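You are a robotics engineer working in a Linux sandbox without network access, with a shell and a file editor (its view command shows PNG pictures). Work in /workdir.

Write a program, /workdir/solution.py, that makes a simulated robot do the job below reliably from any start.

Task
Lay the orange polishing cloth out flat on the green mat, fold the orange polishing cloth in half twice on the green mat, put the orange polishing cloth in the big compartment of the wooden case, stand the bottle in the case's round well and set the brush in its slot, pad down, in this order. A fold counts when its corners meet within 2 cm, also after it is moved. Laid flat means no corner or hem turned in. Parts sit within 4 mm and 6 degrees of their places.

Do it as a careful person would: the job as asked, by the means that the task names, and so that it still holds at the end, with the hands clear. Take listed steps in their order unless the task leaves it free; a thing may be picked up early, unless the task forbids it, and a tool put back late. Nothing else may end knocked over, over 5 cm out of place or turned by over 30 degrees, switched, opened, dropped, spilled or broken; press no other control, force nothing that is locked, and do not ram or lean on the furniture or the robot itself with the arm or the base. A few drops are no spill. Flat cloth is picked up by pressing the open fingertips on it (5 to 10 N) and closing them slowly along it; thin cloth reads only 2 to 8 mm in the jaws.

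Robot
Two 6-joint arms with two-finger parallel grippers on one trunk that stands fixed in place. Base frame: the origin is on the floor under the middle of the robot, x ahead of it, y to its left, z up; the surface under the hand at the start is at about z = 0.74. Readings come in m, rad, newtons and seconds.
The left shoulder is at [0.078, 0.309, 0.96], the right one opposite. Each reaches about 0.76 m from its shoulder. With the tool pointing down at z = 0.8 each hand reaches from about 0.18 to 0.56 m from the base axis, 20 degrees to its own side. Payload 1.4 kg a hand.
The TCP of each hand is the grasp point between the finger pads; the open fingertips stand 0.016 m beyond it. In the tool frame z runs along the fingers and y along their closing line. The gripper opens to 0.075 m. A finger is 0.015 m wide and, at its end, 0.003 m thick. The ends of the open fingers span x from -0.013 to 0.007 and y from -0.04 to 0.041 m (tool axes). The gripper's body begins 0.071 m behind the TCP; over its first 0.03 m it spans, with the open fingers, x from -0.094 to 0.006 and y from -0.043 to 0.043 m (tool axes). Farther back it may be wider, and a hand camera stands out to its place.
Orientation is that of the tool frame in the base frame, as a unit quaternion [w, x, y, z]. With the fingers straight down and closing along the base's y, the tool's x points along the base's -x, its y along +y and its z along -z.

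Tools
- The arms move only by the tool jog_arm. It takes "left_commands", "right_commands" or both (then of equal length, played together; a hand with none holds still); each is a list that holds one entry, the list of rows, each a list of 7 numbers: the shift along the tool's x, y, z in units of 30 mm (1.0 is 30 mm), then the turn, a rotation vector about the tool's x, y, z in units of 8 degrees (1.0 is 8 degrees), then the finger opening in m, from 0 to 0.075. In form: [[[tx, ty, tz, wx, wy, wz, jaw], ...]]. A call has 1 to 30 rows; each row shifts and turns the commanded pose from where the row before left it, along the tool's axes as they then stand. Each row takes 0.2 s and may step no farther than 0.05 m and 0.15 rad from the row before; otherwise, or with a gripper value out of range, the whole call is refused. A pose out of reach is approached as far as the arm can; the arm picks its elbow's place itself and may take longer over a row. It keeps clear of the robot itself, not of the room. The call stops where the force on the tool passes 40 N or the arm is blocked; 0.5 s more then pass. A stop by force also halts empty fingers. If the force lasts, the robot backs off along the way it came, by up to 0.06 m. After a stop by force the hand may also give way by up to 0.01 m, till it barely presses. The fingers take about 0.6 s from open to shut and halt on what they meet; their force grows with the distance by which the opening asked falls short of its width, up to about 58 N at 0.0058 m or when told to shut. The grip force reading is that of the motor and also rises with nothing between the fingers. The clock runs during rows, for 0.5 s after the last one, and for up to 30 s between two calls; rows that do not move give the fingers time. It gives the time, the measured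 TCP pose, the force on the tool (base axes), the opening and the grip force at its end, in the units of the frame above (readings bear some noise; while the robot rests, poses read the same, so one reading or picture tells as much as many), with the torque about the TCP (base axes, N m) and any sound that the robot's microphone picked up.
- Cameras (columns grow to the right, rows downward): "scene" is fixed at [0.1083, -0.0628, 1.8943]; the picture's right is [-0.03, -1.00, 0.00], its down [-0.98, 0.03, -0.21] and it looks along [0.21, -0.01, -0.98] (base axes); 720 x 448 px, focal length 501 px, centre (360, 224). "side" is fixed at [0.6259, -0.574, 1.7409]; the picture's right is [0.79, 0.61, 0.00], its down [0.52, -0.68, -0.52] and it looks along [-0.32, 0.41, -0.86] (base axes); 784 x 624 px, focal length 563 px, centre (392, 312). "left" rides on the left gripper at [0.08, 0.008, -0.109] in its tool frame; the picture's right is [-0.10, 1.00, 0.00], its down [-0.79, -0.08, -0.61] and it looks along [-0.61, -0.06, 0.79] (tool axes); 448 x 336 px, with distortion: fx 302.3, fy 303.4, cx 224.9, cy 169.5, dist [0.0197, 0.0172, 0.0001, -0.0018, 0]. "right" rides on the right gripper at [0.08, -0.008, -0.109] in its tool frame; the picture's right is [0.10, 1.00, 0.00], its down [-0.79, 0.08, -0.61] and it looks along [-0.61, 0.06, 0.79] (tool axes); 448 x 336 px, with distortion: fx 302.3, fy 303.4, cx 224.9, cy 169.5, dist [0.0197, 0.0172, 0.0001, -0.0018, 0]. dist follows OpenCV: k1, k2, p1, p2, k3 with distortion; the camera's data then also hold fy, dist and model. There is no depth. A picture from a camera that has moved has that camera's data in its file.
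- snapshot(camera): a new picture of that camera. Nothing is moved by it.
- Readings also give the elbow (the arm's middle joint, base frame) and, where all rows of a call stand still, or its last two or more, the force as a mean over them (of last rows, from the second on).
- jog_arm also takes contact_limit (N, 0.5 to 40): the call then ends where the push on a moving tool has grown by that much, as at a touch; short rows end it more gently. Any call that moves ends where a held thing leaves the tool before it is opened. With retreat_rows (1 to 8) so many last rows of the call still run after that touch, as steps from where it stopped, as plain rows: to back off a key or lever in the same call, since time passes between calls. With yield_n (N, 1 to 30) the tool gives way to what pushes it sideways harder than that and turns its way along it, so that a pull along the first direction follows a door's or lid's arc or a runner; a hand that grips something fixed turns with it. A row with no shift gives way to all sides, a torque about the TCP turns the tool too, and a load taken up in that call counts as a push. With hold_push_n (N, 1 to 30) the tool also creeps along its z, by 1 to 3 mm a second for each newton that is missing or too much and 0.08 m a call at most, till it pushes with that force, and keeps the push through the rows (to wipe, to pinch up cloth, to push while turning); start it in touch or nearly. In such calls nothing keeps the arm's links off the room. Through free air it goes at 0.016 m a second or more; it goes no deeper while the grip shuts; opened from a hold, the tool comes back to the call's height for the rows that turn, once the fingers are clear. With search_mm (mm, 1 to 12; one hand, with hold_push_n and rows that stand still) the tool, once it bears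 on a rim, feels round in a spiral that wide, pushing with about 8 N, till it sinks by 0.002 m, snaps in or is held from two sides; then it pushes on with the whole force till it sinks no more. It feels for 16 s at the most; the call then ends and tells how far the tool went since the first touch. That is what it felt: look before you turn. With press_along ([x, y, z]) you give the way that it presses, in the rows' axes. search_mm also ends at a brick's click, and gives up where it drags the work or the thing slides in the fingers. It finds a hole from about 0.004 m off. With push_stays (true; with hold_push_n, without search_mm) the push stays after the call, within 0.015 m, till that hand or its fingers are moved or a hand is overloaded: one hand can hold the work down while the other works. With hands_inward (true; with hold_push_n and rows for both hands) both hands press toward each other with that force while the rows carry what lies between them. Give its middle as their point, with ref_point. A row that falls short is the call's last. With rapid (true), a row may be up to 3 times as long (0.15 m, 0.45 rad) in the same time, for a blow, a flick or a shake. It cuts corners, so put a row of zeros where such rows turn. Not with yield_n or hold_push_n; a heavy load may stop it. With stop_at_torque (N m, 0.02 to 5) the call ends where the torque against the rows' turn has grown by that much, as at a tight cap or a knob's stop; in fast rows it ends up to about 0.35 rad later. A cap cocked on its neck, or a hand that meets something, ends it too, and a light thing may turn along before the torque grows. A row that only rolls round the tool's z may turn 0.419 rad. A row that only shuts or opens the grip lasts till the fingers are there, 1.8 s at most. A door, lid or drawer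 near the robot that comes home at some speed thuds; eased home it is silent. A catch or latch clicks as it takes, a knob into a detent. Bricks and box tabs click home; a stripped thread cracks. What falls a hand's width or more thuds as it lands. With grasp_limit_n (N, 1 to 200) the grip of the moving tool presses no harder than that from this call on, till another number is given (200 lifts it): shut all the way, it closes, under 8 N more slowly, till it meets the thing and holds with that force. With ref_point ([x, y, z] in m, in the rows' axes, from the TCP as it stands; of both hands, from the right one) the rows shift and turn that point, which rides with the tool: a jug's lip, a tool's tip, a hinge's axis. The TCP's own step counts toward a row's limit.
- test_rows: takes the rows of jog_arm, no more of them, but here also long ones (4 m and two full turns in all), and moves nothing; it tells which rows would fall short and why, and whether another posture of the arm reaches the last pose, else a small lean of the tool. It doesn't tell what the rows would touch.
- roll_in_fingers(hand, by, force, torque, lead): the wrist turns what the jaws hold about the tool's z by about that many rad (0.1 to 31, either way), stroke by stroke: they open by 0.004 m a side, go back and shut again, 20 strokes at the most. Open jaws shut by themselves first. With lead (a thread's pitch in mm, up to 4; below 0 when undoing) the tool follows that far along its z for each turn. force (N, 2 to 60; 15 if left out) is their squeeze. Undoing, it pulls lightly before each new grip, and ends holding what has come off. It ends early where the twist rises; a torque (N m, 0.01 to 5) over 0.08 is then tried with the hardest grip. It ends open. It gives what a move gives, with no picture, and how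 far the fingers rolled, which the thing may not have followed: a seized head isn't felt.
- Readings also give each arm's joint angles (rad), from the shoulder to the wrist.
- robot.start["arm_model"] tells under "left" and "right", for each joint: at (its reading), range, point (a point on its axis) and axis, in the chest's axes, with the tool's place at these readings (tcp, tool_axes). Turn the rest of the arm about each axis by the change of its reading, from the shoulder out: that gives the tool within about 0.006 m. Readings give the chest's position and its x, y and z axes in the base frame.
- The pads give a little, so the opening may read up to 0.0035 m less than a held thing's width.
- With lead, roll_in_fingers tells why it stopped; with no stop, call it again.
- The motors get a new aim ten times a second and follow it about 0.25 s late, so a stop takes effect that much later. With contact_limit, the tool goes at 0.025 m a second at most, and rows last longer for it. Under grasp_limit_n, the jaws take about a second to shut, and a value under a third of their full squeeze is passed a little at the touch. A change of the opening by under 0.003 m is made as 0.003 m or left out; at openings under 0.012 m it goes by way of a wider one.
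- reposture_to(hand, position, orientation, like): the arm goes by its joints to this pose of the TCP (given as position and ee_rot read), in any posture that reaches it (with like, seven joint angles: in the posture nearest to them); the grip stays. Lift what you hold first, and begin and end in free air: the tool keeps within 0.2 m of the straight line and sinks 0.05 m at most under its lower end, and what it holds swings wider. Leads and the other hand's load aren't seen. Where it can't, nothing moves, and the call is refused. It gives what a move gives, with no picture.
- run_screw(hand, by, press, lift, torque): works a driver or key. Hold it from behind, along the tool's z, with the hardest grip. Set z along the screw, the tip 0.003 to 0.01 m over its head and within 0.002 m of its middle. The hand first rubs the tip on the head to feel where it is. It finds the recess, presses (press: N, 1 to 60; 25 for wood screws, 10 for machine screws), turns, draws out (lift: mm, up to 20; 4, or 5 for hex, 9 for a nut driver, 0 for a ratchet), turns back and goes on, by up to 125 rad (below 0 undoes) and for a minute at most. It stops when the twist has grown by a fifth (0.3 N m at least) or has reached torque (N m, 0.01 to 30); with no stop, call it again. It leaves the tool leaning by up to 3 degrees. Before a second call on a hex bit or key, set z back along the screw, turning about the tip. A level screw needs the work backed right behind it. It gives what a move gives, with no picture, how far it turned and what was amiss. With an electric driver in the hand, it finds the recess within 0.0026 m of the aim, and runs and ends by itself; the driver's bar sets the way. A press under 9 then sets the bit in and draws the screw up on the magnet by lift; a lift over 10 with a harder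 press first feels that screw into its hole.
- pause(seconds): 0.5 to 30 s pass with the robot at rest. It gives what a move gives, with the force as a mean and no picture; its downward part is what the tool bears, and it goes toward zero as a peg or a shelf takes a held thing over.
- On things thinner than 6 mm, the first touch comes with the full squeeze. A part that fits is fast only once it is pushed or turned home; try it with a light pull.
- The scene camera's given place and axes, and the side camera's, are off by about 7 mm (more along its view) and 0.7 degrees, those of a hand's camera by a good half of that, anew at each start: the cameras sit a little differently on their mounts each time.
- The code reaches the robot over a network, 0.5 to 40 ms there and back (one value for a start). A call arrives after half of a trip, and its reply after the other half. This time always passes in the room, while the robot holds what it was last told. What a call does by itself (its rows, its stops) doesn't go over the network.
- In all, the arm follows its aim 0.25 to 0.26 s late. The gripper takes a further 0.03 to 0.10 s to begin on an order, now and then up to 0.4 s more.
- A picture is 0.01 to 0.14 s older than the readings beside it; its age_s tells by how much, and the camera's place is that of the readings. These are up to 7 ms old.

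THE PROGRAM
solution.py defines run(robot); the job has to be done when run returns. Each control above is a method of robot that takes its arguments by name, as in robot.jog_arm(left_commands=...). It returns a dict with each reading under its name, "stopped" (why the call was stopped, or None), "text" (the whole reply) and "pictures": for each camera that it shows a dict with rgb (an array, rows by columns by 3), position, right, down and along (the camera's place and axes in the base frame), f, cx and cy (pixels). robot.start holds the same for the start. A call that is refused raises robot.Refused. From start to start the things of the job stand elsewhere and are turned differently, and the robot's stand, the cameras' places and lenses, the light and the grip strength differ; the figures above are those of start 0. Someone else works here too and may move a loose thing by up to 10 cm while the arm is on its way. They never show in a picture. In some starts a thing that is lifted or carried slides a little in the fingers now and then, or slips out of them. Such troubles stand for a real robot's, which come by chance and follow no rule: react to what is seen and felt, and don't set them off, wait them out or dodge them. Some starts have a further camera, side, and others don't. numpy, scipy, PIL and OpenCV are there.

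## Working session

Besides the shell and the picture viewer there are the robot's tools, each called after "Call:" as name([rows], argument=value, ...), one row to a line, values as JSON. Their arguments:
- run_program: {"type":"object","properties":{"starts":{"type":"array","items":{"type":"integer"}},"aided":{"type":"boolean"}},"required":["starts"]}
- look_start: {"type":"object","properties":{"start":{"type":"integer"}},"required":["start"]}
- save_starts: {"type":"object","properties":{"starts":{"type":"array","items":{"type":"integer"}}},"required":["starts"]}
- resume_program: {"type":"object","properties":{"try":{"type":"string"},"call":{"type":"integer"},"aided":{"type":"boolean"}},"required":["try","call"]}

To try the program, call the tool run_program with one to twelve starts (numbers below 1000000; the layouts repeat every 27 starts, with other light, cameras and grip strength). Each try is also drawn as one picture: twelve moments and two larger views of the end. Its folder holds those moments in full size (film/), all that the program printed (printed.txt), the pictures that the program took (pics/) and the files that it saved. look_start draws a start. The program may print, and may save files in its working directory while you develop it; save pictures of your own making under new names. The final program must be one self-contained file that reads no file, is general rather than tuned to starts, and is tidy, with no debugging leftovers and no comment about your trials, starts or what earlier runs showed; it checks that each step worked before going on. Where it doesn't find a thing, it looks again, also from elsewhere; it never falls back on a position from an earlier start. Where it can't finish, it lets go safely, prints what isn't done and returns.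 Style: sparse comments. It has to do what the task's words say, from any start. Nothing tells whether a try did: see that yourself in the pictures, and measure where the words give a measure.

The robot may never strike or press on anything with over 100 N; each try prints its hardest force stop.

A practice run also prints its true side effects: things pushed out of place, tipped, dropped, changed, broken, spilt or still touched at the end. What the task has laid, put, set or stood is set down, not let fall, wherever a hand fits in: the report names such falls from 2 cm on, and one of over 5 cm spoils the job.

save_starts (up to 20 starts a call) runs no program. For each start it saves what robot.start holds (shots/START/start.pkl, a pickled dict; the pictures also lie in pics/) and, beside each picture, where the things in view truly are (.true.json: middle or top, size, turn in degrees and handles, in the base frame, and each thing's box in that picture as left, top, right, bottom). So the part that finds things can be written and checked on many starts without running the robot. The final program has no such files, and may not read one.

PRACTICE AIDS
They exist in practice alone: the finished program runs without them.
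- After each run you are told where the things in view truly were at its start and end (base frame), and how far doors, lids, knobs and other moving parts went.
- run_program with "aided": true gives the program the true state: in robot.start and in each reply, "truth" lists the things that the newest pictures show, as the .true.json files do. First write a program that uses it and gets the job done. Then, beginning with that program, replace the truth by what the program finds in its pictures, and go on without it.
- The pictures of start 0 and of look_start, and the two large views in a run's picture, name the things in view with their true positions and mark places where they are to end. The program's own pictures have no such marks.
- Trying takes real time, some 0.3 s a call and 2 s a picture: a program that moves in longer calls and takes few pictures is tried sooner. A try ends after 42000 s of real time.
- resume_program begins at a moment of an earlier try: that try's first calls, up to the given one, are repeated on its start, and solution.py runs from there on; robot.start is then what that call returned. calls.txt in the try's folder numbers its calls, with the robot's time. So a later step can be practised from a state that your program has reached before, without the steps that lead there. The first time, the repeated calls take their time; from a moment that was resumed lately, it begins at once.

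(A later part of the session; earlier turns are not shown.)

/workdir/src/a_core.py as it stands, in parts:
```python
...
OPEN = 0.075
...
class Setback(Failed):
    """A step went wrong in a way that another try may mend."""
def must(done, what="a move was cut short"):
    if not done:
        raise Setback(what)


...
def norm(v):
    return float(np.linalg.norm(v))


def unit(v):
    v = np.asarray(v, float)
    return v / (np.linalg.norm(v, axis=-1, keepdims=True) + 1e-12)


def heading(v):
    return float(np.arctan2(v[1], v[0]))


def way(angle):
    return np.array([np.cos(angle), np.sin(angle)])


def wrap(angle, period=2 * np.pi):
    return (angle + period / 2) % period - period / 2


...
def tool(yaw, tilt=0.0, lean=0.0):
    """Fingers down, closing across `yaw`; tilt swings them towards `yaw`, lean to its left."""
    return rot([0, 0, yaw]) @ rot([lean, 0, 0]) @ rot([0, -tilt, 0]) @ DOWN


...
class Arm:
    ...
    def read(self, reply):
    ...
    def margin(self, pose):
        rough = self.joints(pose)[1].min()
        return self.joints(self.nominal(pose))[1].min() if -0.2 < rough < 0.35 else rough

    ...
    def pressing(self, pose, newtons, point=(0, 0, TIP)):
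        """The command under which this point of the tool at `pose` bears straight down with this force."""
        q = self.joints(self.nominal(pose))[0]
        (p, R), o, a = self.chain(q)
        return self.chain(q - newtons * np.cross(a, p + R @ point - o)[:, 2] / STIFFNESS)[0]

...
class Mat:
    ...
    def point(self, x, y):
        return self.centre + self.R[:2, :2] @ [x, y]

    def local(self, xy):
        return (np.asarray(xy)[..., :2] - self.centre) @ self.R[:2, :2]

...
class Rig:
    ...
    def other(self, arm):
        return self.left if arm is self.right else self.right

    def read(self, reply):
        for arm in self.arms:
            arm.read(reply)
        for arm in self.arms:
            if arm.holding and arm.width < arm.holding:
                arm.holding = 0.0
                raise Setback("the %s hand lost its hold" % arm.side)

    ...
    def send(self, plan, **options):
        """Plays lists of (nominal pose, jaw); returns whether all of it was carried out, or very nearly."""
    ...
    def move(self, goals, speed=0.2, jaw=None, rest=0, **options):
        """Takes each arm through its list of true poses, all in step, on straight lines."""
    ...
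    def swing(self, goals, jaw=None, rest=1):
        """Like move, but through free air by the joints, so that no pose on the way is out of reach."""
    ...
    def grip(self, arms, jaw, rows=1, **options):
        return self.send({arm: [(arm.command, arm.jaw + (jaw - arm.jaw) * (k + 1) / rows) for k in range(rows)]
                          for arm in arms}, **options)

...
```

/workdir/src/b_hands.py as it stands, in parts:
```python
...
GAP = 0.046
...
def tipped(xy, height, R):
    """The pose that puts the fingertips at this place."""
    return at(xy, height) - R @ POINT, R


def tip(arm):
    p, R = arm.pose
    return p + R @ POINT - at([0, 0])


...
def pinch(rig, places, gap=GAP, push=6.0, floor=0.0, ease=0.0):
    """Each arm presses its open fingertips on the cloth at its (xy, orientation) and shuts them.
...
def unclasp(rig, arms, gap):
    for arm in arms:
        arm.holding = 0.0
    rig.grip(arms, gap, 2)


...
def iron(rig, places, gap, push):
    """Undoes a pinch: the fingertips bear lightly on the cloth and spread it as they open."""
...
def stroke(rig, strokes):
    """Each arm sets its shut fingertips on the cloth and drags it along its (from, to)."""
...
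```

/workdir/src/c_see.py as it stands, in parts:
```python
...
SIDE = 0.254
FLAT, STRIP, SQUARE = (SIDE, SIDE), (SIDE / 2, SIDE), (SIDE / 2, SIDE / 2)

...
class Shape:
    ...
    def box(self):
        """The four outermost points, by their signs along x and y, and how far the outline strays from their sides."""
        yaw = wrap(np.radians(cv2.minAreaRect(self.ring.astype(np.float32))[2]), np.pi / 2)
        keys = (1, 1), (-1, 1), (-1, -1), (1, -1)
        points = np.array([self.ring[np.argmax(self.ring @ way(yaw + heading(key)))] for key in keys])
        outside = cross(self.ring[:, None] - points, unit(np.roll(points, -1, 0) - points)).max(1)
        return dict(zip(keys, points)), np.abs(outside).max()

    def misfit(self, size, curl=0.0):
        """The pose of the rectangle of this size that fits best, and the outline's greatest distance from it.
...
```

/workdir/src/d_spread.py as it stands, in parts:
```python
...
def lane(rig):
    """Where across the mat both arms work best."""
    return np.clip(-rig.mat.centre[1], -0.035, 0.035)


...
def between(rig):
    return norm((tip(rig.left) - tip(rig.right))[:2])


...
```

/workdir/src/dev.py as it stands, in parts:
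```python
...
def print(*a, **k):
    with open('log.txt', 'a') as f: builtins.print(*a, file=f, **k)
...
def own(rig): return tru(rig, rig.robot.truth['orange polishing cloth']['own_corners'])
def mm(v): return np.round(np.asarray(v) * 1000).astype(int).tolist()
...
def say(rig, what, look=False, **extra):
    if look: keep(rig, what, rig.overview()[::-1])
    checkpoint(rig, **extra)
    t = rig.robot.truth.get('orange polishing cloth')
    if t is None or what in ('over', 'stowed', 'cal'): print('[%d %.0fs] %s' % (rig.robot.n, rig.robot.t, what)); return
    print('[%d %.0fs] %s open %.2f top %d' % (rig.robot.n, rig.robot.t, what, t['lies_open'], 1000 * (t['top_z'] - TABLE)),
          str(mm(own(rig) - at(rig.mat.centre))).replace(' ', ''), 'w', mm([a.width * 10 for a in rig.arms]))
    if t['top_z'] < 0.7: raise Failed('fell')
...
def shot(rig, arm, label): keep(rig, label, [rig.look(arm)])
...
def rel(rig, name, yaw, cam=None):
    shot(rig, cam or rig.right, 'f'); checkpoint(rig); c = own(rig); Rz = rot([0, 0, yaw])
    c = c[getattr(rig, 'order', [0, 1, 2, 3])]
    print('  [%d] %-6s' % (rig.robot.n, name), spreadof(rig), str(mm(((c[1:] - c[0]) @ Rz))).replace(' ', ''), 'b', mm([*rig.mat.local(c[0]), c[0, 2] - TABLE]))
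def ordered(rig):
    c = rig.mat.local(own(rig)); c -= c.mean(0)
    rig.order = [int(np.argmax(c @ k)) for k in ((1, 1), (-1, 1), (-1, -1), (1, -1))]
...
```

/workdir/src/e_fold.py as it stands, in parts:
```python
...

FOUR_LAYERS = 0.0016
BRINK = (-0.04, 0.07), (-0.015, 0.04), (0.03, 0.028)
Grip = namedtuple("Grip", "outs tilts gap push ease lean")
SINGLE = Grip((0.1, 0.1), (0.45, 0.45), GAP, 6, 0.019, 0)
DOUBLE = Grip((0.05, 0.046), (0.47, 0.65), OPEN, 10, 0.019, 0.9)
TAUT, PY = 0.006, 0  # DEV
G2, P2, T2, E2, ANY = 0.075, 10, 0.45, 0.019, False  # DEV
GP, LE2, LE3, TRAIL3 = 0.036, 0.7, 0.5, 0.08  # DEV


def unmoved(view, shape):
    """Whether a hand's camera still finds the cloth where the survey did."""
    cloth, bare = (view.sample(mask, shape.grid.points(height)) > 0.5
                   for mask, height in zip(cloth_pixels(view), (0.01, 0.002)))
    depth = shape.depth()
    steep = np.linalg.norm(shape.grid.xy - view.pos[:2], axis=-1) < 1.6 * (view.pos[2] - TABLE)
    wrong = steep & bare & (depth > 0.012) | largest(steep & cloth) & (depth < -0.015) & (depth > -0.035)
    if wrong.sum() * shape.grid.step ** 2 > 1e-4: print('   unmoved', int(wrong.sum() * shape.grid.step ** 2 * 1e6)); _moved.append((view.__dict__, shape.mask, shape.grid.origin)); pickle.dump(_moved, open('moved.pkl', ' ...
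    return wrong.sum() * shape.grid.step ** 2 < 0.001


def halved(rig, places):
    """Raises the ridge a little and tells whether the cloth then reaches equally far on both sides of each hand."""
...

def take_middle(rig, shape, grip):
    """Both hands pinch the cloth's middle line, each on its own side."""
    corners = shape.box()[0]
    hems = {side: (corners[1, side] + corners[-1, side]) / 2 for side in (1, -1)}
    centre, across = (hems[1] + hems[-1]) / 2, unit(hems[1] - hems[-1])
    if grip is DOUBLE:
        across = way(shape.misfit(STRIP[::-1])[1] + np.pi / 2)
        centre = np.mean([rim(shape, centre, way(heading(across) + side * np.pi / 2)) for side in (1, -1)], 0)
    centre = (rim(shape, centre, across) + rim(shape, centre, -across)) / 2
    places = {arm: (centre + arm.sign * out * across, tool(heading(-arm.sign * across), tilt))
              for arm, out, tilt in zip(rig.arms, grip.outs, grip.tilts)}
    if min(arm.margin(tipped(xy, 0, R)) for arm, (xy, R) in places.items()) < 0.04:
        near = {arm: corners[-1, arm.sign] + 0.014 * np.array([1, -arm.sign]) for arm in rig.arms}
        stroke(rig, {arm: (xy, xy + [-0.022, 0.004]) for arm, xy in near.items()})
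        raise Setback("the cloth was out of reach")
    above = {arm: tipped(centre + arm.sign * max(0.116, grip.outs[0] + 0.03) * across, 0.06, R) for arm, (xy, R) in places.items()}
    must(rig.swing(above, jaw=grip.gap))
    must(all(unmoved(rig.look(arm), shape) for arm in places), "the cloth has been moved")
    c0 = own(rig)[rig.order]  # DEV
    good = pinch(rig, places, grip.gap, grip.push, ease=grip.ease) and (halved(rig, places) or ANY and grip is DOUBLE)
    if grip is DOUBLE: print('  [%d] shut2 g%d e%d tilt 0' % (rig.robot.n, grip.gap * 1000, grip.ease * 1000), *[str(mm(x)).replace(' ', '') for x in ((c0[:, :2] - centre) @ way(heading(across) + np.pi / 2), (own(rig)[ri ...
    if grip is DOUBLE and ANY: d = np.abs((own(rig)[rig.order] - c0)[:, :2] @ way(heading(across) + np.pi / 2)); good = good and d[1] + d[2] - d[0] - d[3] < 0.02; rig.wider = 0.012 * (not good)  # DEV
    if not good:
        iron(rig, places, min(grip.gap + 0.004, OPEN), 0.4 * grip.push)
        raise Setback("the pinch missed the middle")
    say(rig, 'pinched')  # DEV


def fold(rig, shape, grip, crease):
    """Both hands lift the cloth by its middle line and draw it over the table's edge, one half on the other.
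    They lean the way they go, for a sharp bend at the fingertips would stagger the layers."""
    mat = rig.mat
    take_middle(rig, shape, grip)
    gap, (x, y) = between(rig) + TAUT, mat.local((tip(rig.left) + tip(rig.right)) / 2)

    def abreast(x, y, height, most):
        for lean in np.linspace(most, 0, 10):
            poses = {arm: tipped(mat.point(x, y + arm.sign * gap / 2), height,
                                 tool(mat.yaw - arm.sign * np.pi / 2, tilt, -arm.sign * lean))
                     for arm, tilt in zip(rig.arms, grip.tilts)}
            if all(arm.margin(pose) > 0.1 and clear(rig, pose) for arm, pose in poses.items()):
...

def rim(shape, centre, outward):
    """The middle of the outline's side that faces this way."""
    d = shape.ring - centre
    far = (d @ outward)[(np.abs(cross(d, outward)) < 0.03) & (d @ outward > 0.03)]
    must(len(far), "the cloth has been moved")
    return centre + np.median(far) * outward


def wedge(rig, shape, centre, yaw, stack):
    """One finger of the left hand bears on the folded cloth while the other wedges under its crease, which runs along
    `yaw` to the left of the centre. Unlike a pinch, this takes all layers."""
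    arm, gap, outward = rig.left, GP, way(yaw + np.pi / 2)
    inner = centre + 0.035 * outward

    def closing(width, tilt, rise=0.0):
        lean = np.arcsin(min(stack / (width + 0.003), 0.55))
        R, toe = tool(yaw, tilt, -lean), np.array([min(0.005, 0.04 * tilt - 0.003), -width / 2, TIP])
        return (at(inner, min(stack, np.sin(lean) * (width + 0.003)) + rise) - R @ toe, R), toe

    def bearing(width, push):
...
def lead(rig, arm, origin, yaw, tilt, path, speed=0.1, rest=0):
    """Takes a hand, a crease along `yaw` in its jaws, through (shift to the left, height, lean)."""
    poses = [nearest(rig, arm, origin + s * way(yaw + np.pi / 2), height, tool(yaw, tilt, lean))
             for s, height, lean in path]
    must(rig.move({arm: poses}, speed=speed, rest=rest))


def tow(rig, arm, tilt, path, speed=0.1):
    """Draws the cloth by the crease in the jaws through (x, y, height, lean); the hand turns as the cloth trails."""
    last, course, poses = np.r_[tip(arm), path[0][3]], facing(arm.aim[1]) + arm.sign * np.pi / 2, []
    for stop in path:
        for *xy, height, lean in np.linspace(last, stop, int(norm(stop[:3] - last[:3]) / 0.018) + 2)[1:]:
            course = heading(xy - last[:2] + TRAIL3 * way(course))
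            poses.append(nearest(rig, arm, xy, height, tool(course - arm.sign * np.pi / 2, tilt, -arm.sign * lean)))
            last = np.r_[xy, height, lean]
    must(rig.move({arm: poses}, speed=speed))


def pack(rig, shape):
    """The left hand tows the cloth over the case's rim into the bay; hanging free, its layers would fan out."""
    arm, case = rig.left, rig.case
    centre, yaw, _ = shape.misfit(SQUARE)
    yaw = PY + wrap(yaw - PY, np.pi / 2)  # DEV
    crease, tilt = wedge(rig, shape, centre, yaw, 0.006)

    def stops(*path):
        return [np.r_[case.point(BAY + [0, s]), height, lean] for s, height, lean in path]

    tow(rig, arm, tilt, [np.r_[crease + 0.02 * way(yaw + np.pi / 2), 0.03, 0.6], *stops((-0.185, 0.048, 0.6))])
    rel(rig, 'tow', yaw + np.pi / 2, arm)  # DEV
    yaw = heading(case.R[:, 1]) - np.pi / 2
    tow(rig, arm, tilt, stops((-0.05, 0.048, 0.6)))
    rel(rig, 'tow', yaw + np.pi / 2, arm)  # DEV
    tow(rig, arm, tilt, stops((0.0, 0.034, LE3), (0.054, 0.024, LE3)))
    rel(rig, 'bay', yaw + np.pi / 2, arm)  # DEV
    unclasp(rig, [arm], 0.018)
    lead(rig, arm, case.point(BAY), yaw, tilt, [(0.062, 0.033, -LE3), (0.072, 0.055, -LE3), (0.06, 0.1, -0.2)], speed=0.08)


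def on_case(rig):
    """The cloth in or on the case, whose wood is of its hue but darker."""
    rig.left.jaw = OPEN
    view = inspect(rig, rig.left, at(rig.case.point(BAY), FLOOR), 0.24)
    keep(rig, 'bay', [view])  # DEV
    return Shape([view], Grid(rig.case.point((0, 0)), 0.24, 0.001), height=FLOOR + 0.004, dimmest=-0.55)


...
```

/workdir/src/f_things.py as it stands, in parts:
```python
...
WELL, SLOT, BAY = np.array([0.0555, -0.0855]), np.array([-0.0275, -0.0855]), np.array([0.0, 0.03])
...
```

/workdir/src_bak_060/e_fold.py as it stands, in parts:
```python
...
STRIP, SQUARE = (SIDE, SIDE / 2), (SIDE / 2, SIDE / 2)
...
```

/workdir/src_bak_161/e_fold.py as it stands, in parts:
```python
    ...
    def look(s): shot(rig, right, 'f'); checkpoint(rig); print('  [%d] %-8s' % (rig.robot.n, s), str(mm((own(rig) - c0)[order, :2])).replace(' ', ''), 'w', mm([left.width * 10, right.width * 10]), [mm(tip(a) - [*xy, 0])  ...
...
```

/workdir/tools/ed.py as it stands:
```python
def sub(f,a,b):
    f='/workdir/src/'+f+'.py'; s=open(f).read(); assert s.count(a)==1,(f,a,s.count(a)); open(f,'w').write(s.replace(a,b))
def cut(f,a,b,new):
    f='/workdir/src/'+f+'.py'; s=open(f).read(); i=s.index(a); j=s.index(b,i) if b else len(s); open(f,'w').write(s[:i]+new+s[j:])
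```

View /workdir/view/t.png

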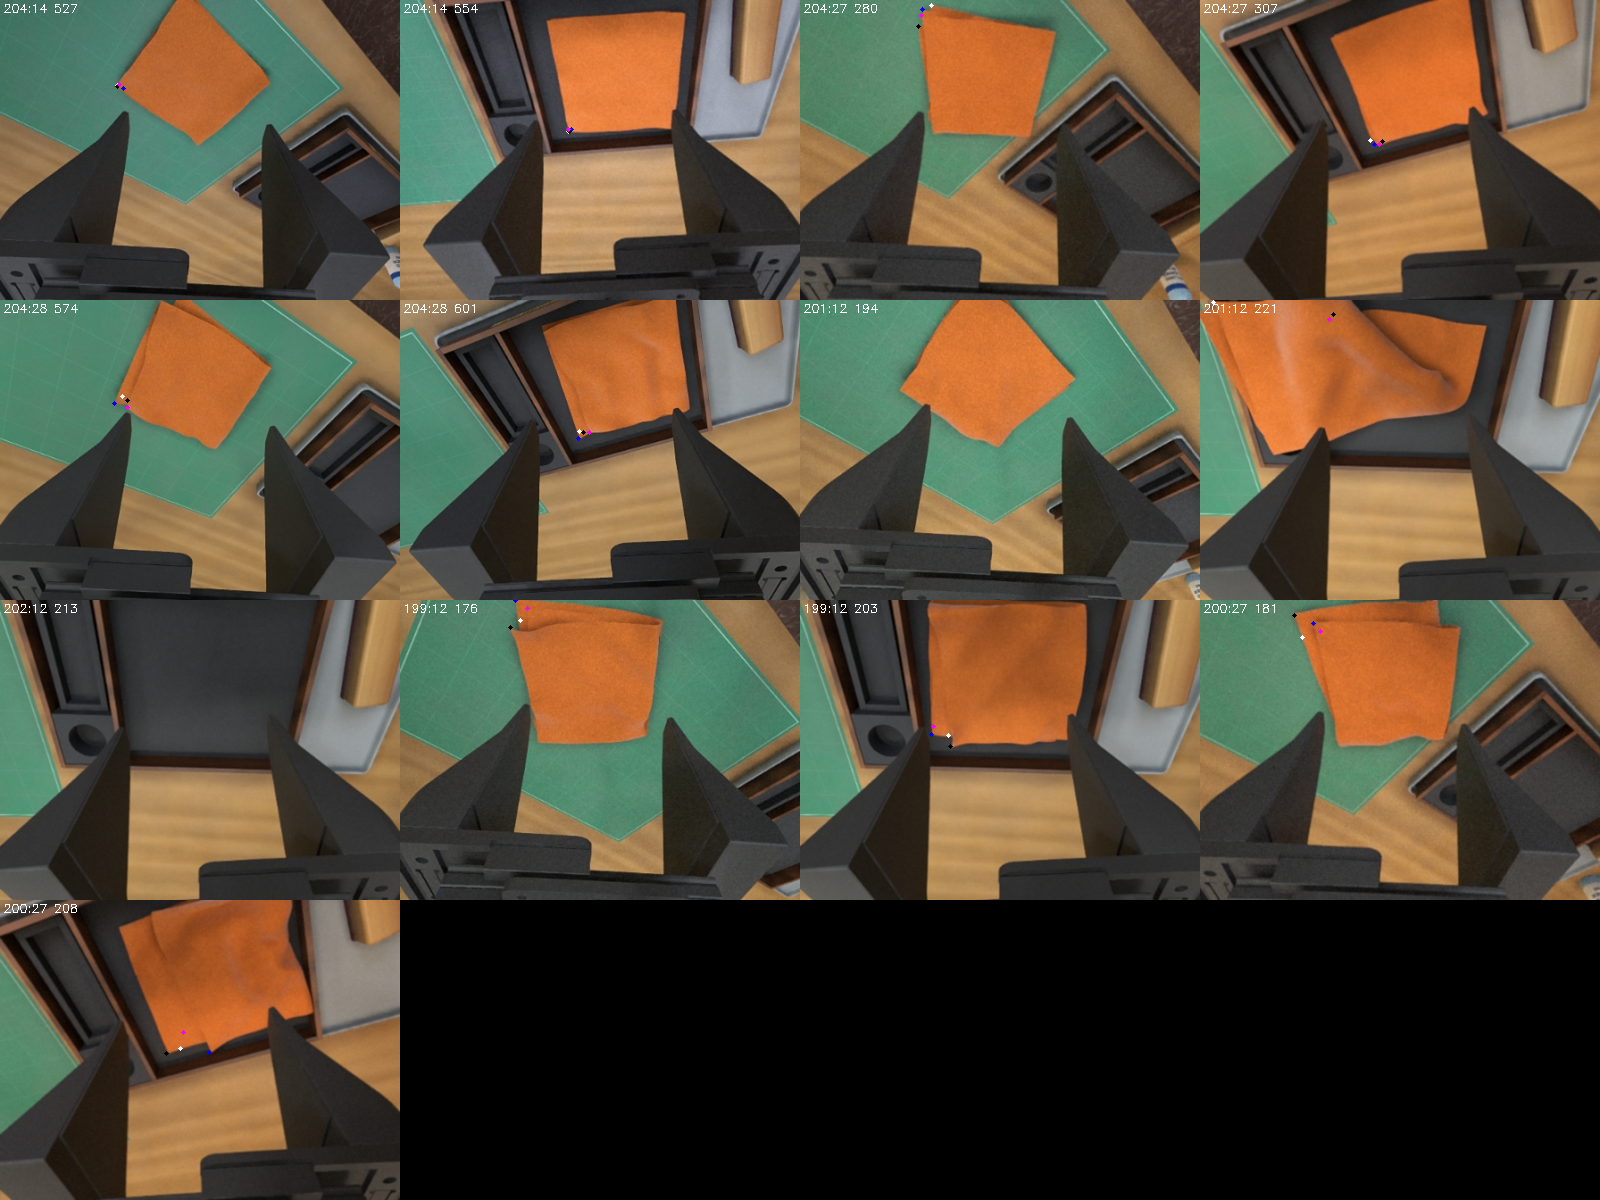

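```bash
cd /workdir && for d in $(ls -d runs/19[5-9]_* runs/20[0-4]_* | sort -V); do grep -E 'free1|\] .*fold_once \[' $d/log.txt 2>/dev/null | grep -A1 free1 | grep -v '^--' | paste - - | sed "s|^|${d#runs/} |" | sed -E 's/ b \[[^]]*\]//; s/ +/ /g' | cut -c1-170; done; cat src/dev.py | sed -n 1,111p | grep -n 'def ' 
```

```text
204_start2 [147] free1 264/264 [[-3,8,0],[11,-245,0],[33,-254,0]]	[153 231s] fold_once [70, 6, 70] open 0.52 top 18 [[-136,123,1],[-124,-130,1],[-102,-139,1],[-133,115,1]
204_start2 [327] free1 262/262 [[-2,-7,5],[13,-262,3],[8,-253,3]]	[333 517s] fold_once [67, 13, 72] open 0.51 top 22 [[-119,-133,4],[-132,122,6],[-130,129,1],[-124,-124,4
204_start10 [411] free1 256/256 [[-8,-2,5],[-9,-255,0],[-8,-256,0]]	[417 663s] fold_once [76, 6, 69] open 0.52 top 16 [[-126,-89,1],[-125,-90,1],[-117,166,1],[-125,164,6]
204_start12 [486] free1 255/255 [[-6,0,0],[-4,-255,7],[-1,-255,5]]	[492 812s] fold_once [67, 4, 72] open 0.51 top 12 [[-114,134,1],[-115,-121,6],[-118,-121,8],[-120,134,1
204_start14 [471] free1 256/256 [[-5,-3,0],[5,-253,1],[8,-256,1]]	[477 778s] fold_once [69, 6, 67] open 0.50 top 16 [[-127,-91,2],[-135,159,1],[-130,162,1],[-124,-94,2]] 
204_start27 [249] free1 257/257 [[-5,-2,0],[-7,-254,0],[-6,-257,0]]	[255 398s] fold_once [71, 5, 69] open 0.52 top 14 [[-118,166,1],[-124,-91,1],[-125,-88,1],[-123,164,1]
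204_start28 [217] free1 257/257 [[-12,-6,9],[-23,-253,0],[-23,-256,0]]	[225 353s] fold_once [74, 13, 66] open 0.49 top 28 [[-106,171,1],[-118,165,10],[-129,-82,1],[-129,-
204_start28 [515] free1 252/252 [[-4,-2,0],[0,-252,7],[6,-251,3]]	[523 824s] fold_once [73, 6, 67] open 0.50 top 14 [[-128,160,6],[-122,-91,9],[-128,-92,13],[-132,158,6]]
204_start30 [151] free1 254/254 [[3,-4,15],[0,-253,8],[1,-254,-2]]	[159 253s] fold_once [70, 7, 71] open 0.49 top 18 [[-127,157,18],[-130,-92,11],[-129,-93,1],[-130,161,3
204_start35 [232] free1 257/257 [[-4,-4,1],[-5,-257,0],[-1,-257,0]]	[238 355s] fold_once [66, 4, 67] open 0.50 top 14 [[-77,159,2],[-73,163,1],[-74,-94,1],[-78,-94,1]] w 
7:def print(*a, **k):
11:    def __init__(s, robot):
14:    def note(s, r):
17:    def __getattr__(s, k):
18:        def f(**kw):
27:def tru(rig, P):
31:def own(rig): return tru(rig, rig.robot.truth['orange polishing cloth']['own_corners'])
32:def mm(v): return np.round(np.asarray(v) * 1000).astype(int).tolist()
34:def checkpoint(rig, **extra):
38:def say(rig, what, look=False, **extra):
46:def begin(robot):
50:        def off(z):
70:def spreadof(rig):
72:def run(robot):
77:def keep(rig, label, views, **extra):
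82:def tell(rig, what, thing, view=None):
92:def shot(rig, arm, label): keep(rig, label, [rig.look(arm)])
93:def all3(rig, label, third='side'):
95:def closeups(rig, what):
101:def rel(rig, name, yaw, cam=None):
105:def ordered(rig):
108:def gauge(rig, what):
```

```bash
cd /workdir && cp -r src src_bak_204 && cat src/dev.py && cat src/g_stow.py
```

```text
# ---- DEV
import pickle, base64, time as _time
np.set_printoptions(precision=3, suppress=True, linewidth=170)
import builtins
def print(*a, **k):
    with open('log.txt', 'a') as f: builtins.print(*a, file=f, **k)
LIMIT = 600
class Spy:
    def __init__(s, robot):
        s.r = robot; s.start = robot.start; s.Refused = robot.Refused; s.truth = {}; s.n = 0; s.t = 0
        s.note(robot.start)
    def note(s, r):
        for x in r.get('truth', []): s.truth[x['name']] = x
        s.t = r.get('time', s.t)
    def __getattr__(s, k):
        def f(**kw):
            if s.t > LIMIT: raise Failed('dev limit')
            r = getattr(s.r, k)(**kw); s.n += 1; s.note(r)
            if k == 'jog_arm':
                for l in r['text'].split('\n'):
                    if 'out of reach' in l: print('   !', s.n, l[:170])
                if r['stopped'] and 'contact_limit' not in kw: print('   ! stopped', s.n, r['stopped'][11:90], [f.name for f in __import__('traceback').extract_stack()][-5:-2], r['left_wrist_force'], r['right_wrist_force'], r['left_position'], r['right_position'])
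            return r
        return f
def tru(rig, P):
    P = np.array(P, float); m = np.array(rig.robot.truth['green mat']['top'])
    P[..., :2] = (P[..., :2] - m[:2]) @ rig.mat.R[:2, :2].T + rig.mat.centre
    return P
def own(rig): return tru(rig, rig.robot.truth['orange polishing cloth']['own_corners'])
def mm(v): return np.round(np.asarray(v) * 1000).astype(int).tolist()
_states = {}
def checkpoint(rig, **extra):
    _states[rig.robot.n] = dict(mat=(rig.mat.centre, rig.mat.yaw), fixed=rig.fixed, wood=rig.wood, obstacles=rig.obstacles, case=rig.case and (rig.case.p, rig.case.R), extra=extra, truth=dict(rig.robot.truth),
        arms=[(a.error, a.command, a.jaw, a.holding, a.body) for a in rig.arms])
    pickle.dump(_states, open('state.pkl', 'wb'))
def say(rig, what, look=False, **extra):
    if look: keep(rig, what, rig.overview()[::-1])
    checkpoint(rig, **extra)
    t = rig.robot.truth.get('orange polishing cloth')
    if t is None or what in ('over', 'stowed', 'cal'): print('[%d %.0fs] %s' % (rig.robot.n, rig.robot.t, what)); return
    print('[%d %.0fs] %s open %.2f top %d' % (rig.robot.n, rig.robot.t, what, t['lies_open'], 1000 * (t['top_z'] - TABLE)),
          str(mm(own(rig) - at(rig.mat.centre))).replace(' ', ''), 'w', mm([a.width * 10 for a in rig.arms]))
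    if t['top_z'] < 0.7: raise Failed('fell')
def begin(robot):
    rig = Rig(Spy(robot))
    if RESUME:
        now = np.r_[rig.left.reading[0], rig.right.reading[0]]
        def off(z):
            a, b = z[1]['truth'].get('orange polishing cloth'), rig.robot.truth.get('orange polishing cloth')
            return norm(np.r_[z[1]['arms'][0][1][0], z[1]['arms'][1][1][0]] - now) + (norm(np.array(a['own_corners']) - b['own_corners']) if b else 0)
        n, s = min(pickle.loads(base64.b64decode(RESUME)), key=off)
        if 'orange polishing cloth' not in rig.robot.truth:
            rig.robot.snapshot(camera='scene'); n, s = min(pickle.loads(base64.b64decode(RESUME)), key=off); n += 1
        rig.mat = Mat(*s['mat']); rig.fixed = s['fixed']; rig.robot.n = n
        rig.robot.truth = {**s['truth'], **rig.robot.truth}
        for a, z in zip(rig.arms, s['arms']): a.error, a.command, a.jaw, a.holding, a.body = z
        for a in rig.arms: a.error = np.r_[a.error, 0, 0, 0][:20]; a.holding *= not (a.holding < 0.001 and a.width > 0.015)
        rig.wood, rig.obstacles = s['wood'], s['obstacles']
        rig.extra = s['extra']; rig.edge = -0.185
        if s.get('case'): rig.case = Case(*s['case'])
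        if not any(a.holding for a in rig.arms) and all(tip(a)[2] > 0.15 for a in rig.arms):
            for a in rig.arms: a.astray = True; a.command = a.nominal(rig.home(a))
            rig.park()
    else:
        rig.calibrate(); say(rig, 'cal')
    return rig
real_run = run
def spreadof(rig):
    c = own(rig); return '%d/%d' % (mm(np.linalg.norm(c[:, None, :2] - c[:, :2], axis=2).max()), mm(np.linalg.norm(c[:, None] - c, axis=2).max()))
def run(robot):
    try: main(robot)
    except Exception:
        import traceback; print('EXC', traceback.format_exc().strip().split('\n')[-1], [(f.name, f.lineno) for f in traceback.extract_tb(__import__('sys').exc_info()[2])][1:-2])
_data = []; _moved = []
def keep(rig, label, views, **extra):
    t = rig.robot.truth.get('orange polishing cloth')
    _data.append(dict(label=label, n=rig.robot.n, views=[dict(v.__dict__) for v in views], mat=(rig.mat.centre, rig.mat.yaw), own=own(rig) if t else None,
                      truth=dict(rig.robot.truth), tips=[tip(a) if a.holding else None for a in rig.arms], **extra))
    pickle.dump(_data[-1], open('d%03d.pkl' % len(_data), 'wb'))
def tell(rig, what, thing, view=None):
    name = {'Bottle': 'cleaner bottle', 'Brush': 'record brush', 'Case': 'wooden case'}[type(thing).__name__]
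    t = rig.robot.truth.get(name)
    if view is not None: keep(rig, what, [view], thing=(type(thing).__name__, thing.p, thing.R))
    if t is None: print('  [%d] %s %s' % (rig.robot.n, what, name), mm(thing.p), 's%.2f' % thing.score); return
    c = thing.p + thing.R[:, 2] * {'Bottle': 0.049, 'Brush': 0.015, 'Case': 0.018}[type(thing).__name__]
    T = tru(rig, t['centre'])
    cs = rig.robot.truth.get('wooden case')
    print('  [%d] %-9s %-6s err %s s%.2f tilt %.1f/%s yaw %.1f/%s' % (rig.robot.n, what, name.split()[-1], np.round((c - T) * 1000, 1), thing.score, np.degrees(np.arccos(min(1, thing.R[2, 2]))), t['tilt'],
          np.degrees(heading(thing.R[:, 0]) - rig.mat.yaw), t['yaw'] + 90), 'in case', mm(np.array(t['centre']) - [*cs['centre'][:2], TABLE]) if cs else '')
def shot(rig, arm, label): keep(rig, label, [rig.look(arm)])
def all3(rig, label, third='side'):
    for cam in (rig.left, rig.right, third if third in rig.fixed else 'scene'): shot(rig, cam, label)
def closeups(rig, what):
    rig.park(); views = rig.overview()[::-1]
    c = at(tru(rig, rig.robot.truth['orange polishing cloth']['centre']))
    keep(rig, what, views + [inspect(rig, rig.left, c, 0.17)])
    rig.park(); say(rig, what)

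def rel(rig, name, yaw, cam=None):
    shot(rig, cam or rig.right, 'f'); checkpoint(rig); c = own(rig); Rz = rot([0, 0, yaw])
    c = c[getattr(rig, 'order', [0, 1, 2, 3])]
    print('  [%d] %-6s' % (rig.robot.n, name), spreadof(rig), str(mm(((c[1:] - c[0]) @ Rz))).replace(' ', ''), 'b', mm([*rig.mat.local(c[0]), c[0, 2] - TABLE]))
def ordered(rig):
    c = rig.mat.local(own(rig)); c -= c.mean(0)
    rig.order = [int(np.argmax(c @ k)) for k in ((1, 1), (-1, 1), (-1, -1), (1, -1))]
def gauge(rig, what):
    if not rig.robot.truth: return
    rig.robot.snapshot(camera='side' if 'side' in rig.fixed else 'scene'); c = own(rig)
    print('   gauge', what, '%d' % (100 * np.linalg.norm(c[:, None] - c, axis=2).sum() / 2 / 1.708), 'low', mm(c[:, 2].min() - TABLE))


# ---------------------------------------------------------------- stowing the bottle and the brush

def inspect(rig, arm, point, height=0.15):
    """A picture from the hand, taken as steeply over the point as the arm can."""
    for tilt in np.arange(-0.1, 1.0, 0.05):
        R = tool(arm.bearing(point), tilt)
        sight, p = R @ unit([-0.42, 0, 1]), point - R @ arm.lens
        pose = p + sight * (TABLE + height - (p + R @ POINT)[2]) / sight[2], R
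        if arm.margin(pose) > 0.1 and clear(rig, pose):
            break
    rig.swing({arm: pose})
    return rig.look(arm)


def vantages(rig):
    """Ever new sets of pictures: from the fixed cameras, then from the hand at several places."""
    for spot in (None, None, (0, 0.3), (0, 0.5), (0.15, 0.55), (0.15, 0.3), None):
        if spot is None:
            rig.park()
            yield rig.overview() + [rig.look(rig.left)]
        else:
            yield [inspect(rig, rig.left, at(rig.mat.point(*spot)), 0.22)]


def locate_case(rig):
    for views in vantages(rig):
        rig.case = find_case(rig, views)
        if rig.case:
            rig.obstacles = [(rig.case.point(TRAY_CENTRE), np.abs(rig.case.R[:2, :2]) @ TRAY_HALF, 0.035)]
            return views
    raise Failed("the case is not to be seen")


def locate(rig, kind):
    """The thing as the hand's camera shows it from close by."""
    find = find_bottle if kind is Bottle else find_brush
    for views in chain([locate_case(rig)], vantages(rig)):
        found = sorted((t for view in views for t in find(rig, view)), key=lambda t: -t.score - t.faintest)
        for thing in found[:2]:
            tell(rig, 'coarse', thing)  # DEV
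            view = inspect(rig, rig.left, thing.p + thing.R[:, 2] * 0.03)
            thing.fit(view, 0.006, 0.06)
            tell(rig, 'close', thing, view)  # DEV
            if thing.shows(view) or thing.fit(view, 0.005, 0.1, 0.005, 0.12).shows(view):
                return thing
    raise Failed("the %s is not to be seen" % kind.name)


def settle(rig, arm, pose, within, **options):
    """Goes to the pose and makes up for what the soft joints leave."""
    if not rig.move({arm: pose}, rest=1, **options):
        return False
    for _ in range(4):
        (p, R), miss = arm.aim, pose[0] - arm.pose[0]
        if norm(miss * [1, 1, 0.4]) < within or norm(miss) > 0.008:
            break
        rig.move({arm: (p + 0.8 * miss, R)}, rest=1)
    print('     settle', _, np.round((pose[0] - arm.pose[0]) * 1000, 1))  # DEV
    return norm(pose[0] - arm.pose[0]) < 0.005


def holding(thing, hold):
    """The tool's pose for this pose of the thing; `hold` is the tool's pose in the thing's frame."""
    return thing.p + thing.R @ hold[0], thing.R @ hold[1]


def hold_of(thing, pose):
    return thing.R.T @ (pose[0] - thing.p), thing.R.T @ pose[1]


def held(kind, hold, pose):
    R = pose[1] @ hold[1].T
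    return kind(pose[0] - R @ hold[0], R)


def raised(pose, height):
    return pose[0] + UP * height, pose[1]


def upright(rig, kind, xy, height):
    yaw = rig.left.bearing(xy) if kind is Bottle else wrap(heading(rig.case.R[:, 0]), np.pi)
    return kind(at(xy, height), rot([0, 0, yaw]))


def berth(rig, kind, height=FLOOR):
    return upright(rig, kind, rig.case.point(WELL if kind is Bottle else SLOT), height)


def route(rig, thing, detour):
    """Poses on the way to the berth; the detour leads low round the case instead of over the cloth."""
    kind, (x, y) = type(thing), rig.case.local(thing.p)
    if detour and kind is Bottle and (y > 0.135 or x > 0.11):
        stops = [(x, y, 0.022), (0.128, min(y, 0.25), 0.022), (0.128, WELL[1], 0.022), (0.128, WELL[1], 0.046)]
        stops = [upright(rig, kind, rig.case.point(stop[:2]), stop[2]) for stop in stops]
        return stops + [berth(rig, kind, 0.046)]
    return [kind(at(thing.p, 0.06), thing.R), berth(rig, kind, 0.06), berth(rig, kind, 0.046)]


def plan_grasp(rig, thing):
    """A hold, and a route, that the arm can keep from end to end."""
    arm, kind = rig.left, type(thing)
    ahead = way(arm.bearing(thing.p))
    if kind is Bottle:
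        side = unit(np.cross(thing.R[:, 2], np.r_[ahead, 0]))
        thing.R = np.c_[np.cross(side, thing.R[:, 2]), side, thing.R[:, 2]]
    elif thing.R[:2, 0] @ ahead < 0:
        thing.R = thing.R @ rot([0, 0, np.pi])
    for detour, most in ((True, 0.75), (False, 1.0)):
        stops = route(rig, thing, detour)
        for tilt in np.arange(0.3, most, 0.05):
            hold = UP * kind.handle, tool(0, tilt)
            if min(arm.margin(holding(t, hold)) for t in [thing, berth(rig, kind), *stops]) > 0.13:
                print('   tilt', tilt, detour)  # DEV
                return hold, detour
    raise Failed("the %s is out of reach" % kind.name)


def pick(rig, thing, hold):
    """Grips the thing, making sure on the way that it is still there; returns the hold as it came out."""
    arm = rig.left
    for back, go in ((0.075, rig.swing), (0.03, rig.move)):
        p, R = holding(thing, hold)
        go({arm: (p - R[:, 2] * back, R)}, jaw=thing.gap, rest=1)
        view = rig.look(arm)
        thing.fit(view, 0.004, 0.03 * isinstance(thing, Brush))
        tell(rig, 'near', thing, view)  # DEV
        if not thing.shows(view):
            return None
    if not settle(rig, arm, holding(thing, hold), 0.0015, speed=0.06):
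        return None
    rig.grip([arm], 0, 2, grasp_limit_n=25)
    print('   width', arm.width, arm.grip)  # DEV
    view = rig.look(arm)
    thing.fit(view, 0.002, 0.02 * isinstance(thing, Brush))
    tell(rig, 'gripped', thing, view)  # DEV
    if not (0.026 < arm.width < 0.036 and thing.shows(view)):
        return None
    arm.holding = 0.02
    return hold_of(thing, arm.pose)


def review(rig, kind, hold):
    """Looks at the held thing over its berth: corrects the case's pose and returns the hold as it now is."""
    view = rig.look(rig.left)
    tell(rig, 'expected', held(kind, hold, view.tool))  # DEV
    near, far = (held(kind, hold, view.tool).fit(view, 0.001 * k, 0.01 * (kind is Brush), 0.004 * k, 0.03 * k)
                 for k in (1, 3))
    thing = far if far.score > near.score + 0.08 else near
    tell(rig, 'carried', thing, view)  # DEV
    view.hide(thing.p + thing.bulk @ thing.R.T)
    rig.case.fit(view, 0.003, 0.005)
    tell(rig, 'case', rig.case)  # DEV
    return hold_of(thing, view.tool) if thing.shows(view) and rig.case.score > 0.3 else None


def leaning(goal, shift, height, roll, pitch):
    """The thing over its berth, its toe dipped and shifted towards the nearest walls."""
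    R = goal.R @ rot(goal.lean * [0, pitch, 0]) @ rot(goal.lean * [roll, 0, 0])
    toe = goal.p + goal.R @ (goal.toe - goal.play * shift) + UP * (goal.mouth - FLOOR + height)
    return type(goal)(toe - R @ goal.toe, R)


def insert(rig, kind, hold):
    """Dips one edge of the held thing into its berth, sets it against the wall, rights it and lets it down."""
    arm, goal, depth = rig.left, berth(rig, kind), kind.mouth - FLOOR
    above, entered = (-1, 0.003, 1, 1, 0), (0, -0.01, 0, 0, 1.2)
    settle(rig, arm, holding(leaning(goal, *above[:4]), hold), 0.001, speed=0.08)
    slack = (arm.aim[0] - arm.pose[0]) * [1, 1, 0]

    def follow(*path):
        steps = []
        for *stage, push in np.vstack([np.linspace(a, b, 4)[1:] for a, b in zip(path, path[1:])]):
            p, R = holding(leaning(goal, *stage), hold)
            steps.append((arm.pressing((p + slack * stage[3], R), push, -hold[0] @ hold[1]), 0))
        rig.send({arm: steps + steps[-1:]})
        print('      path', np.round(1000 * (held(kind, hold, arm.pose).p - goal.p), 1), arm.force)  # DEV
        return held(kind, hold, arm.pose).p[2] - goal.p[2]

    return (follow(above, (-1, -0.005, 1, 1, 1.2), (0.75, -0.006, 1, 1, 1.2), (0.65, -0.007, 0, 1, 1.2),
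                   (0.5, -0.009, 0, 0.3, 1.2), entered) < depth - 0.004
            and follow(entered, (-0.35, -depth - 0.004, 0, 0, 1.5)) < 0.004)


def withdraw(rig, kind):
    arm = rig.left
    arm.holding = 0.0
    rig.grip([arm], 0.041, 2, grasp_limit_n=200)
    rig.move({arm: raised(arm.pose, 0.03)}, speed=0.08)
    here = tip(arm)
    rig.move({arm: reach(rig, arm, here[:2], 0.13, facing(arm.aim[1]), np.arccos(-arm.aim[1][2, 2]))}, jaw=kind.gap)


def is_stowed(rig, kind):
    view = inspect(rig, rig.left, berth(rig, kind, 0.04).p)
    thing = berth(rig, kind)
    thing.sunk = kind.mouth - FLOOR
    shown = thing.fit(view, 0.004, 0.03 * (kind is Brush)).shows(view)
    tell(rig, 'end', thing, view)  # DEV
    view.hide(thing.p + thing.bulk @ thing.R.T)
    rig.case.fit(view, 0.004, 0.01)
    tell(rig, 'case', rig.case)  # DEV
    goal = berth(rig, kind)
    print('      off', np.round(1000 * (thing.p - goal.p), 1))  # DEV
    return shown and norm(thing.p - goal.p) < 0.0035 and (kind is Bottle or norm(thing.R[:, 0] - goal.R[:, 0]) < 0.07)


def stow(rig, kind):
    arm = rig.left
    for _ in range(8):
        thing = locate(rig, kind)
        if norm(thing.p - berth(rig, kind).p) < 0.008 and is_stowed(rig, kind):
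            return
        hold, detour = plan_grasp(rig, thing)
        try:
            hold = pick(rig, thing, hold)
            if hold:
                stops = route(rig, thing, detour)
                rig.move({arm: [holding(stop, hold) for stop in stops]}, speed=0.13, rest=1)
                say(rig, 'over')  # DEV
                for _ in range(3):
                    seen = review(rig, kind, hold)
                    if seen and insert(rig, kind, seen):
                        break
                    rig.move({arm: holding(berth(rig, kind, 0.046), seen or hold)}, speed=0.08, rest=1)
                else:
                    back = [holding(stop, seen or hold) for stop in stops[::-1] + [thing]]
                    rig.move({arm: back}, speed=0.13, rest=1)
        except Setback:
            print('SLIPPED')  # DEV
            hold = None
        withdraw(rig, kind)
        if hold and is_stowed(rig, kind):
            say(rig, 'stowed')  # DEV
            return
    raise Failed("the %s would not go into its place" % kind.name)
```

```bash
cd /workdir && python3 - <<'EOF'
exec(open('tools/ed.py').read())
cut('e_fold', 'FOUR_LAYERS = 0.0016', 'def unmoved', '''FOUR_LAYERS = 0.0016
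BRINK = (-0.04, 0.07), (-0.015, 0.04), (0.03, 0.028)
Grip = namedtuple("Grip", "outs tilts gap push")
SINGLE = Grip((0.076, 0.076), (0.47, 0.47), GAP, 6)
DOUBLE = Grip((0.05, 0.046), (0.47, 0.65), 0.064, 10)


''')
cut('e_fold', 'def take_middle', 'def rim(', '''def take_middle(rig, shape, grip):
    """Both hands pinch the cloth's middle line, each on its own side."""
    corners = shape.box()[0]
    hems = {side: (corners[1, side] + corners[-1, side]) / 2 for side in (1, -1)}
    centre, across = (hems[1] + hems[-1]) / 2, unit(hems[1] - hems[-1])
    if grip is DOUBLE:
        across = way(shape.misfit(TURNED)[1] + np.pi / 2)
        centre = np.mean([rim(shape, centre, way(heading(across) + side * np.pi / 2)) for side in (1, -1)], 0)
    centre = (rim(shape, centre, across) + rim(shape, centre, -across)) / 2
    places = {arm: (centre + arm.sign * out * across, tool(heading(-arm.sign * across), tilt))
              for arm, out, tilt in zip(rig.arms, grip.outs, grip.tilts)}
    if min(arm.margin(tipped(xy, 0, R)) for arm, (xy, R) in places.items()) < 0.04:
        if grip is DOUBLE:
            turn(rig, shape, TURNED, (rig.mat.local(centre)[0] - 0.01, lane(rig) + 0.02), 0.05)
        else:
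            near = {arm: corners[-1, arm.sign] + 0.014 * np.array([1, -arm.sign]) for arm in rig.arms}
            stroke(rig, {arm: (xy, xy + [-0.022, 0.004]) for arm, xy in near.items()})
        raise Setback("the cloth was out of reach")
    above = {arm: tipped(centre + arm.sign * 0.116 * across, 0.06, R) for arm, (xy, R) in places.items()}
    must(rig.swing(above, jaw=grip.gap))
    must(all(unmoved(rig.look(arm), shape) for arm in places), "the cloth has been moved")
    c0 = own(rig)[rig.order]  # DEV
    good = pinch(rig, places, grip.gap, grip.push, ease=0.019)
    if grip is DOUBLE: print('  [%d] shut2 g%d e19 tilt 0' % (rig.robot.n, grip.gap * 1000), *[str(mm(x)).replace(' ', '') for x in ((c0[:, :2] - centre) @ way(heading(across) + np.pi / 2), (shot(rig, rig.right, 'f') or own(rig)[rig.order] - c0)[:, :2] @ way(heading(across) + np.pi / 2), (own(rig)[rig.order] - c0)[:, :2] @ across)], 'w', mm(rig.left.width * 10) * 100 + mm(rig.right.width * 10))  # DEV
    if not (good and (halved(rig, places) if grip is SINGLE else 0.0021 < rig.right.width < 0.006)):
        iron(rig, places, grip.gap + 0.004, 0.4 * grip.push)
        raise Setback("the pinch missed the middle")
    say(rig, 'pinched')  # DEV


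def fold(rig, shape, grip, crease):
    """Both hands lift the cloth by its middle line and draw it over the table's edge, one half on the other."""
    mat = rig.mat
    take_middle(rig, shape, grip)
    span, (x, y) = between(rig) + 0.006, mat.local((tip(rig.left) + tip(rig.right)) / 2)

    def go(path, y=lane(rig), span=span, **options):
        goals = {arm: [tipped(mat.point(x, y + arm.sign * span / 2), height, tool(mat.yaw - arm.sign * np.pi / 2, tilt))
                       for x, height in path] for arm, tilt in zip(rig.arms, grip.tilts)}
        must(rig.move(goals, **options) or not rig.left.holding)

    go([(x - 0.01, 0.06), (x - 0.06, 0.14)], y, speed=0.1)
    go([(rig.edge - 0.045, 0.14)], rest=2)
    rel(rig, 'hang' + '12'[grip is DOUBLE], mat.yaw)  # DEV
    go([*[(rig.edge + s, height) for s, height in BRINK], (crease - 0.015, 0.02), (crease, 0.008)], speed=0.12, rest=1)
    rig.left.holding = rig.right.holding = 0.0
    go([(crease + 0.012, 0.008)], speed=0.06, jaw=0.02, rest=2)
    go([(crease + 0.022 + grip.gap / 2, 0.01), (crease + 0.032 + grip.gap / 2, 0.05)], speed=0.06, jaw=OPEN)
    rel(rig, 'free' + '12'[grip is DOUBLE], mat.yaw)  # DEV
    go([(crease, 0.08)], span=0.23)


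def fold_once(rig, shape):
    ordered(rig)  # DEV
    fold(rig, shape, SINGLE, np.clip(rig.mat.local([0.48, 0])[0], -0.005, 0.05) - 0.015)


def fold_twice(rig, shape):
    fold(rig, shape, DOUBLE, -0.03)


def turn(rig, shape, size, place, angle=np.pi / 2):
    """The right hand's open fingertips bear on the folded cloth, turn it and slide it to this place on the mat."""
    def pose(share, height):
        *xy, yaw = first + share * (last - first)
        return tipped(xy, height, tool(yaw, 0.45))

    arm, first = rig.right, np.hstack(shape.misfit(size)[:2])
    last = np.r_[rig.mat.point(*place), rig.mat.yaw + angle]
    must(rig.swing({arm: pose(0, 0.07)}, jaw=OPEN) and unmoved(rig.look(arm), shape), "the cloth has been moved")
    must(rig.move({arm: [pose(0, height) for height in (0.03, 0.006)]}, speed=0.12))
    rig.send({arm: [(arm.pressing(pose(share, 0), 4), OPEN) for share in np.r_[0, 0, np.linspace(0, 1.07, 19), 1.07, 1]]})
    rig.move({arm: [pose(1, height) for height in (0.01, 0.04)]}, speed=0.12)
    rel(rig, 'turned', rig.mat.yaw)  # DEV


def turn_strip(rig, shape):
    turn(rig, shape, STRIP, (np.interp(norm(rig.mat.centre - rig.left.base), (0.58, 0.62), (-0.015, -0.03)), lane(rig)))


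def turn_square(rig, shape):
    turn(rig, shape, SQUARE, (-0.045, lane(rig)))


''')
sub('c_see', 'FLAT, STRIP, SQUARE = (SIDE, SIDE), (SIDE / 2, SIDE), (SIDE / 2, SIDE / 2)', 'FLAT, STRIP, TURNED, SQUARE = (SIDE, SIDE), (SIDE / 2, SIDE), (SIDE, SIDE / 2), (SIDE / 2, SIDE / 2)')
sub('e_fold', 'rig.left, GP, way', 'rig.left, 0.036, way')
sub('e_fold', 'TRAIL3 * way', '0.08 * way')
sub('e_fold', '''    yaw = PY + wrap(yaw - PY, np.pi / 2)  # DEV
''', '')
cut('e_fold', '    def stops(*path):', 'def on_case', '''    path = (-0.185, 0.048, 0.6), (-0.05, 0.048, 0.6), (0.0, 0.034, 0.5), (0.054, 0.024, 0.25)
    tow(rig, arm, tilt, [np.r_[crease + 0.02 * way(yaw + np.pi / 2), 0.03, 0.6],
                         *(np.r_[case.point(BAY + [0, s]), height, lean] for s, height, lean in path)])
    yaw = heading(case.R[:, 1]) - np.pi / 2
    rel(rig, 'bay', yaw + np.pi / 2, arm)  # DEV
    unclasp(rig, [arm], 0.018)
    lead(rig, arm, case.point(BAY), yaw, tilt, [(0.062, 0.035, -0.25), (0.07, 0.06, -0.25), (0.06, 0.1, -0.2)], speed=0.08)


''')
EOF
grep -n "def cut" -A8 tools/ed.py; grep -n "lead(" src/[a-h]_*.py; grep -n "def unmoved" -B6 src/e_fold.py | head -20; grep -n "^def " src/e_fold.py
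```

```text
3:def cut(f,a,b,new):
4-    f='/workdir/src/'+f+'.py'; s=open(f).read(); i=s.index(a); j=s.index(b,i) if b else len(s); open(f,'w').write(s[:i]+new+s[j:])
src/e_fold.py:163:def lead(rig, arm, origin, yaw, tilt, path, speed=0.1, rest=0):
src/e_fold.py:193:    lead(rig, arm, case.point(BAY), yaw, tilt, [(0.062, 0.035, -0.25), (0.07, 0.06, -0.25), (0.06, 0.1, -0.2)], speed=0.08)
6-BRINK = (-0.04, 0.07), (-0.015, 0.04), (0.03, 0.028)
7-Grip = namedtuple("Grip", "outs tilts gap push")
8-SINGLE = Grip((0.076, 0.076), (0.47, 0.47), GAP, 6)
9-DOUBLE = Grip((0.05, 0.046), (0.47, 0.65), 0.064, 10)
10-
11-
12:def unmoved(view, shape):
12:def unmoved(view, shape):
23:def halved(rig, places):
37:def take_middle(rig, shape, grip):
67:def fold(rig, shape, grip, crease):
89:def fold_once(rig, shape):
94:def fold_twice(rig, shape):
98:def turn(rig, shape, size, place, angle=np.pi / 2):
113:def turn_strip(rig, shape):
117:def turn_square(rig, shape):
121:def rim(shape, centre, outward):
129:def wedge(rig, shape, centre, yaw, stack):
163:def lead(rig, arm, origin, yaw, tilt, path, speed=0.1, rest=0):
170:def tow(rig, arm, tilt, path, speed=0.1):
181:def pack(rig, shape):
196:def on_case(rig):
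204:def is_packed(rig):
210:def fetch(rig):
230:def advance(rig, step, shape, size):
249:def fold_and_pack(rig):
```

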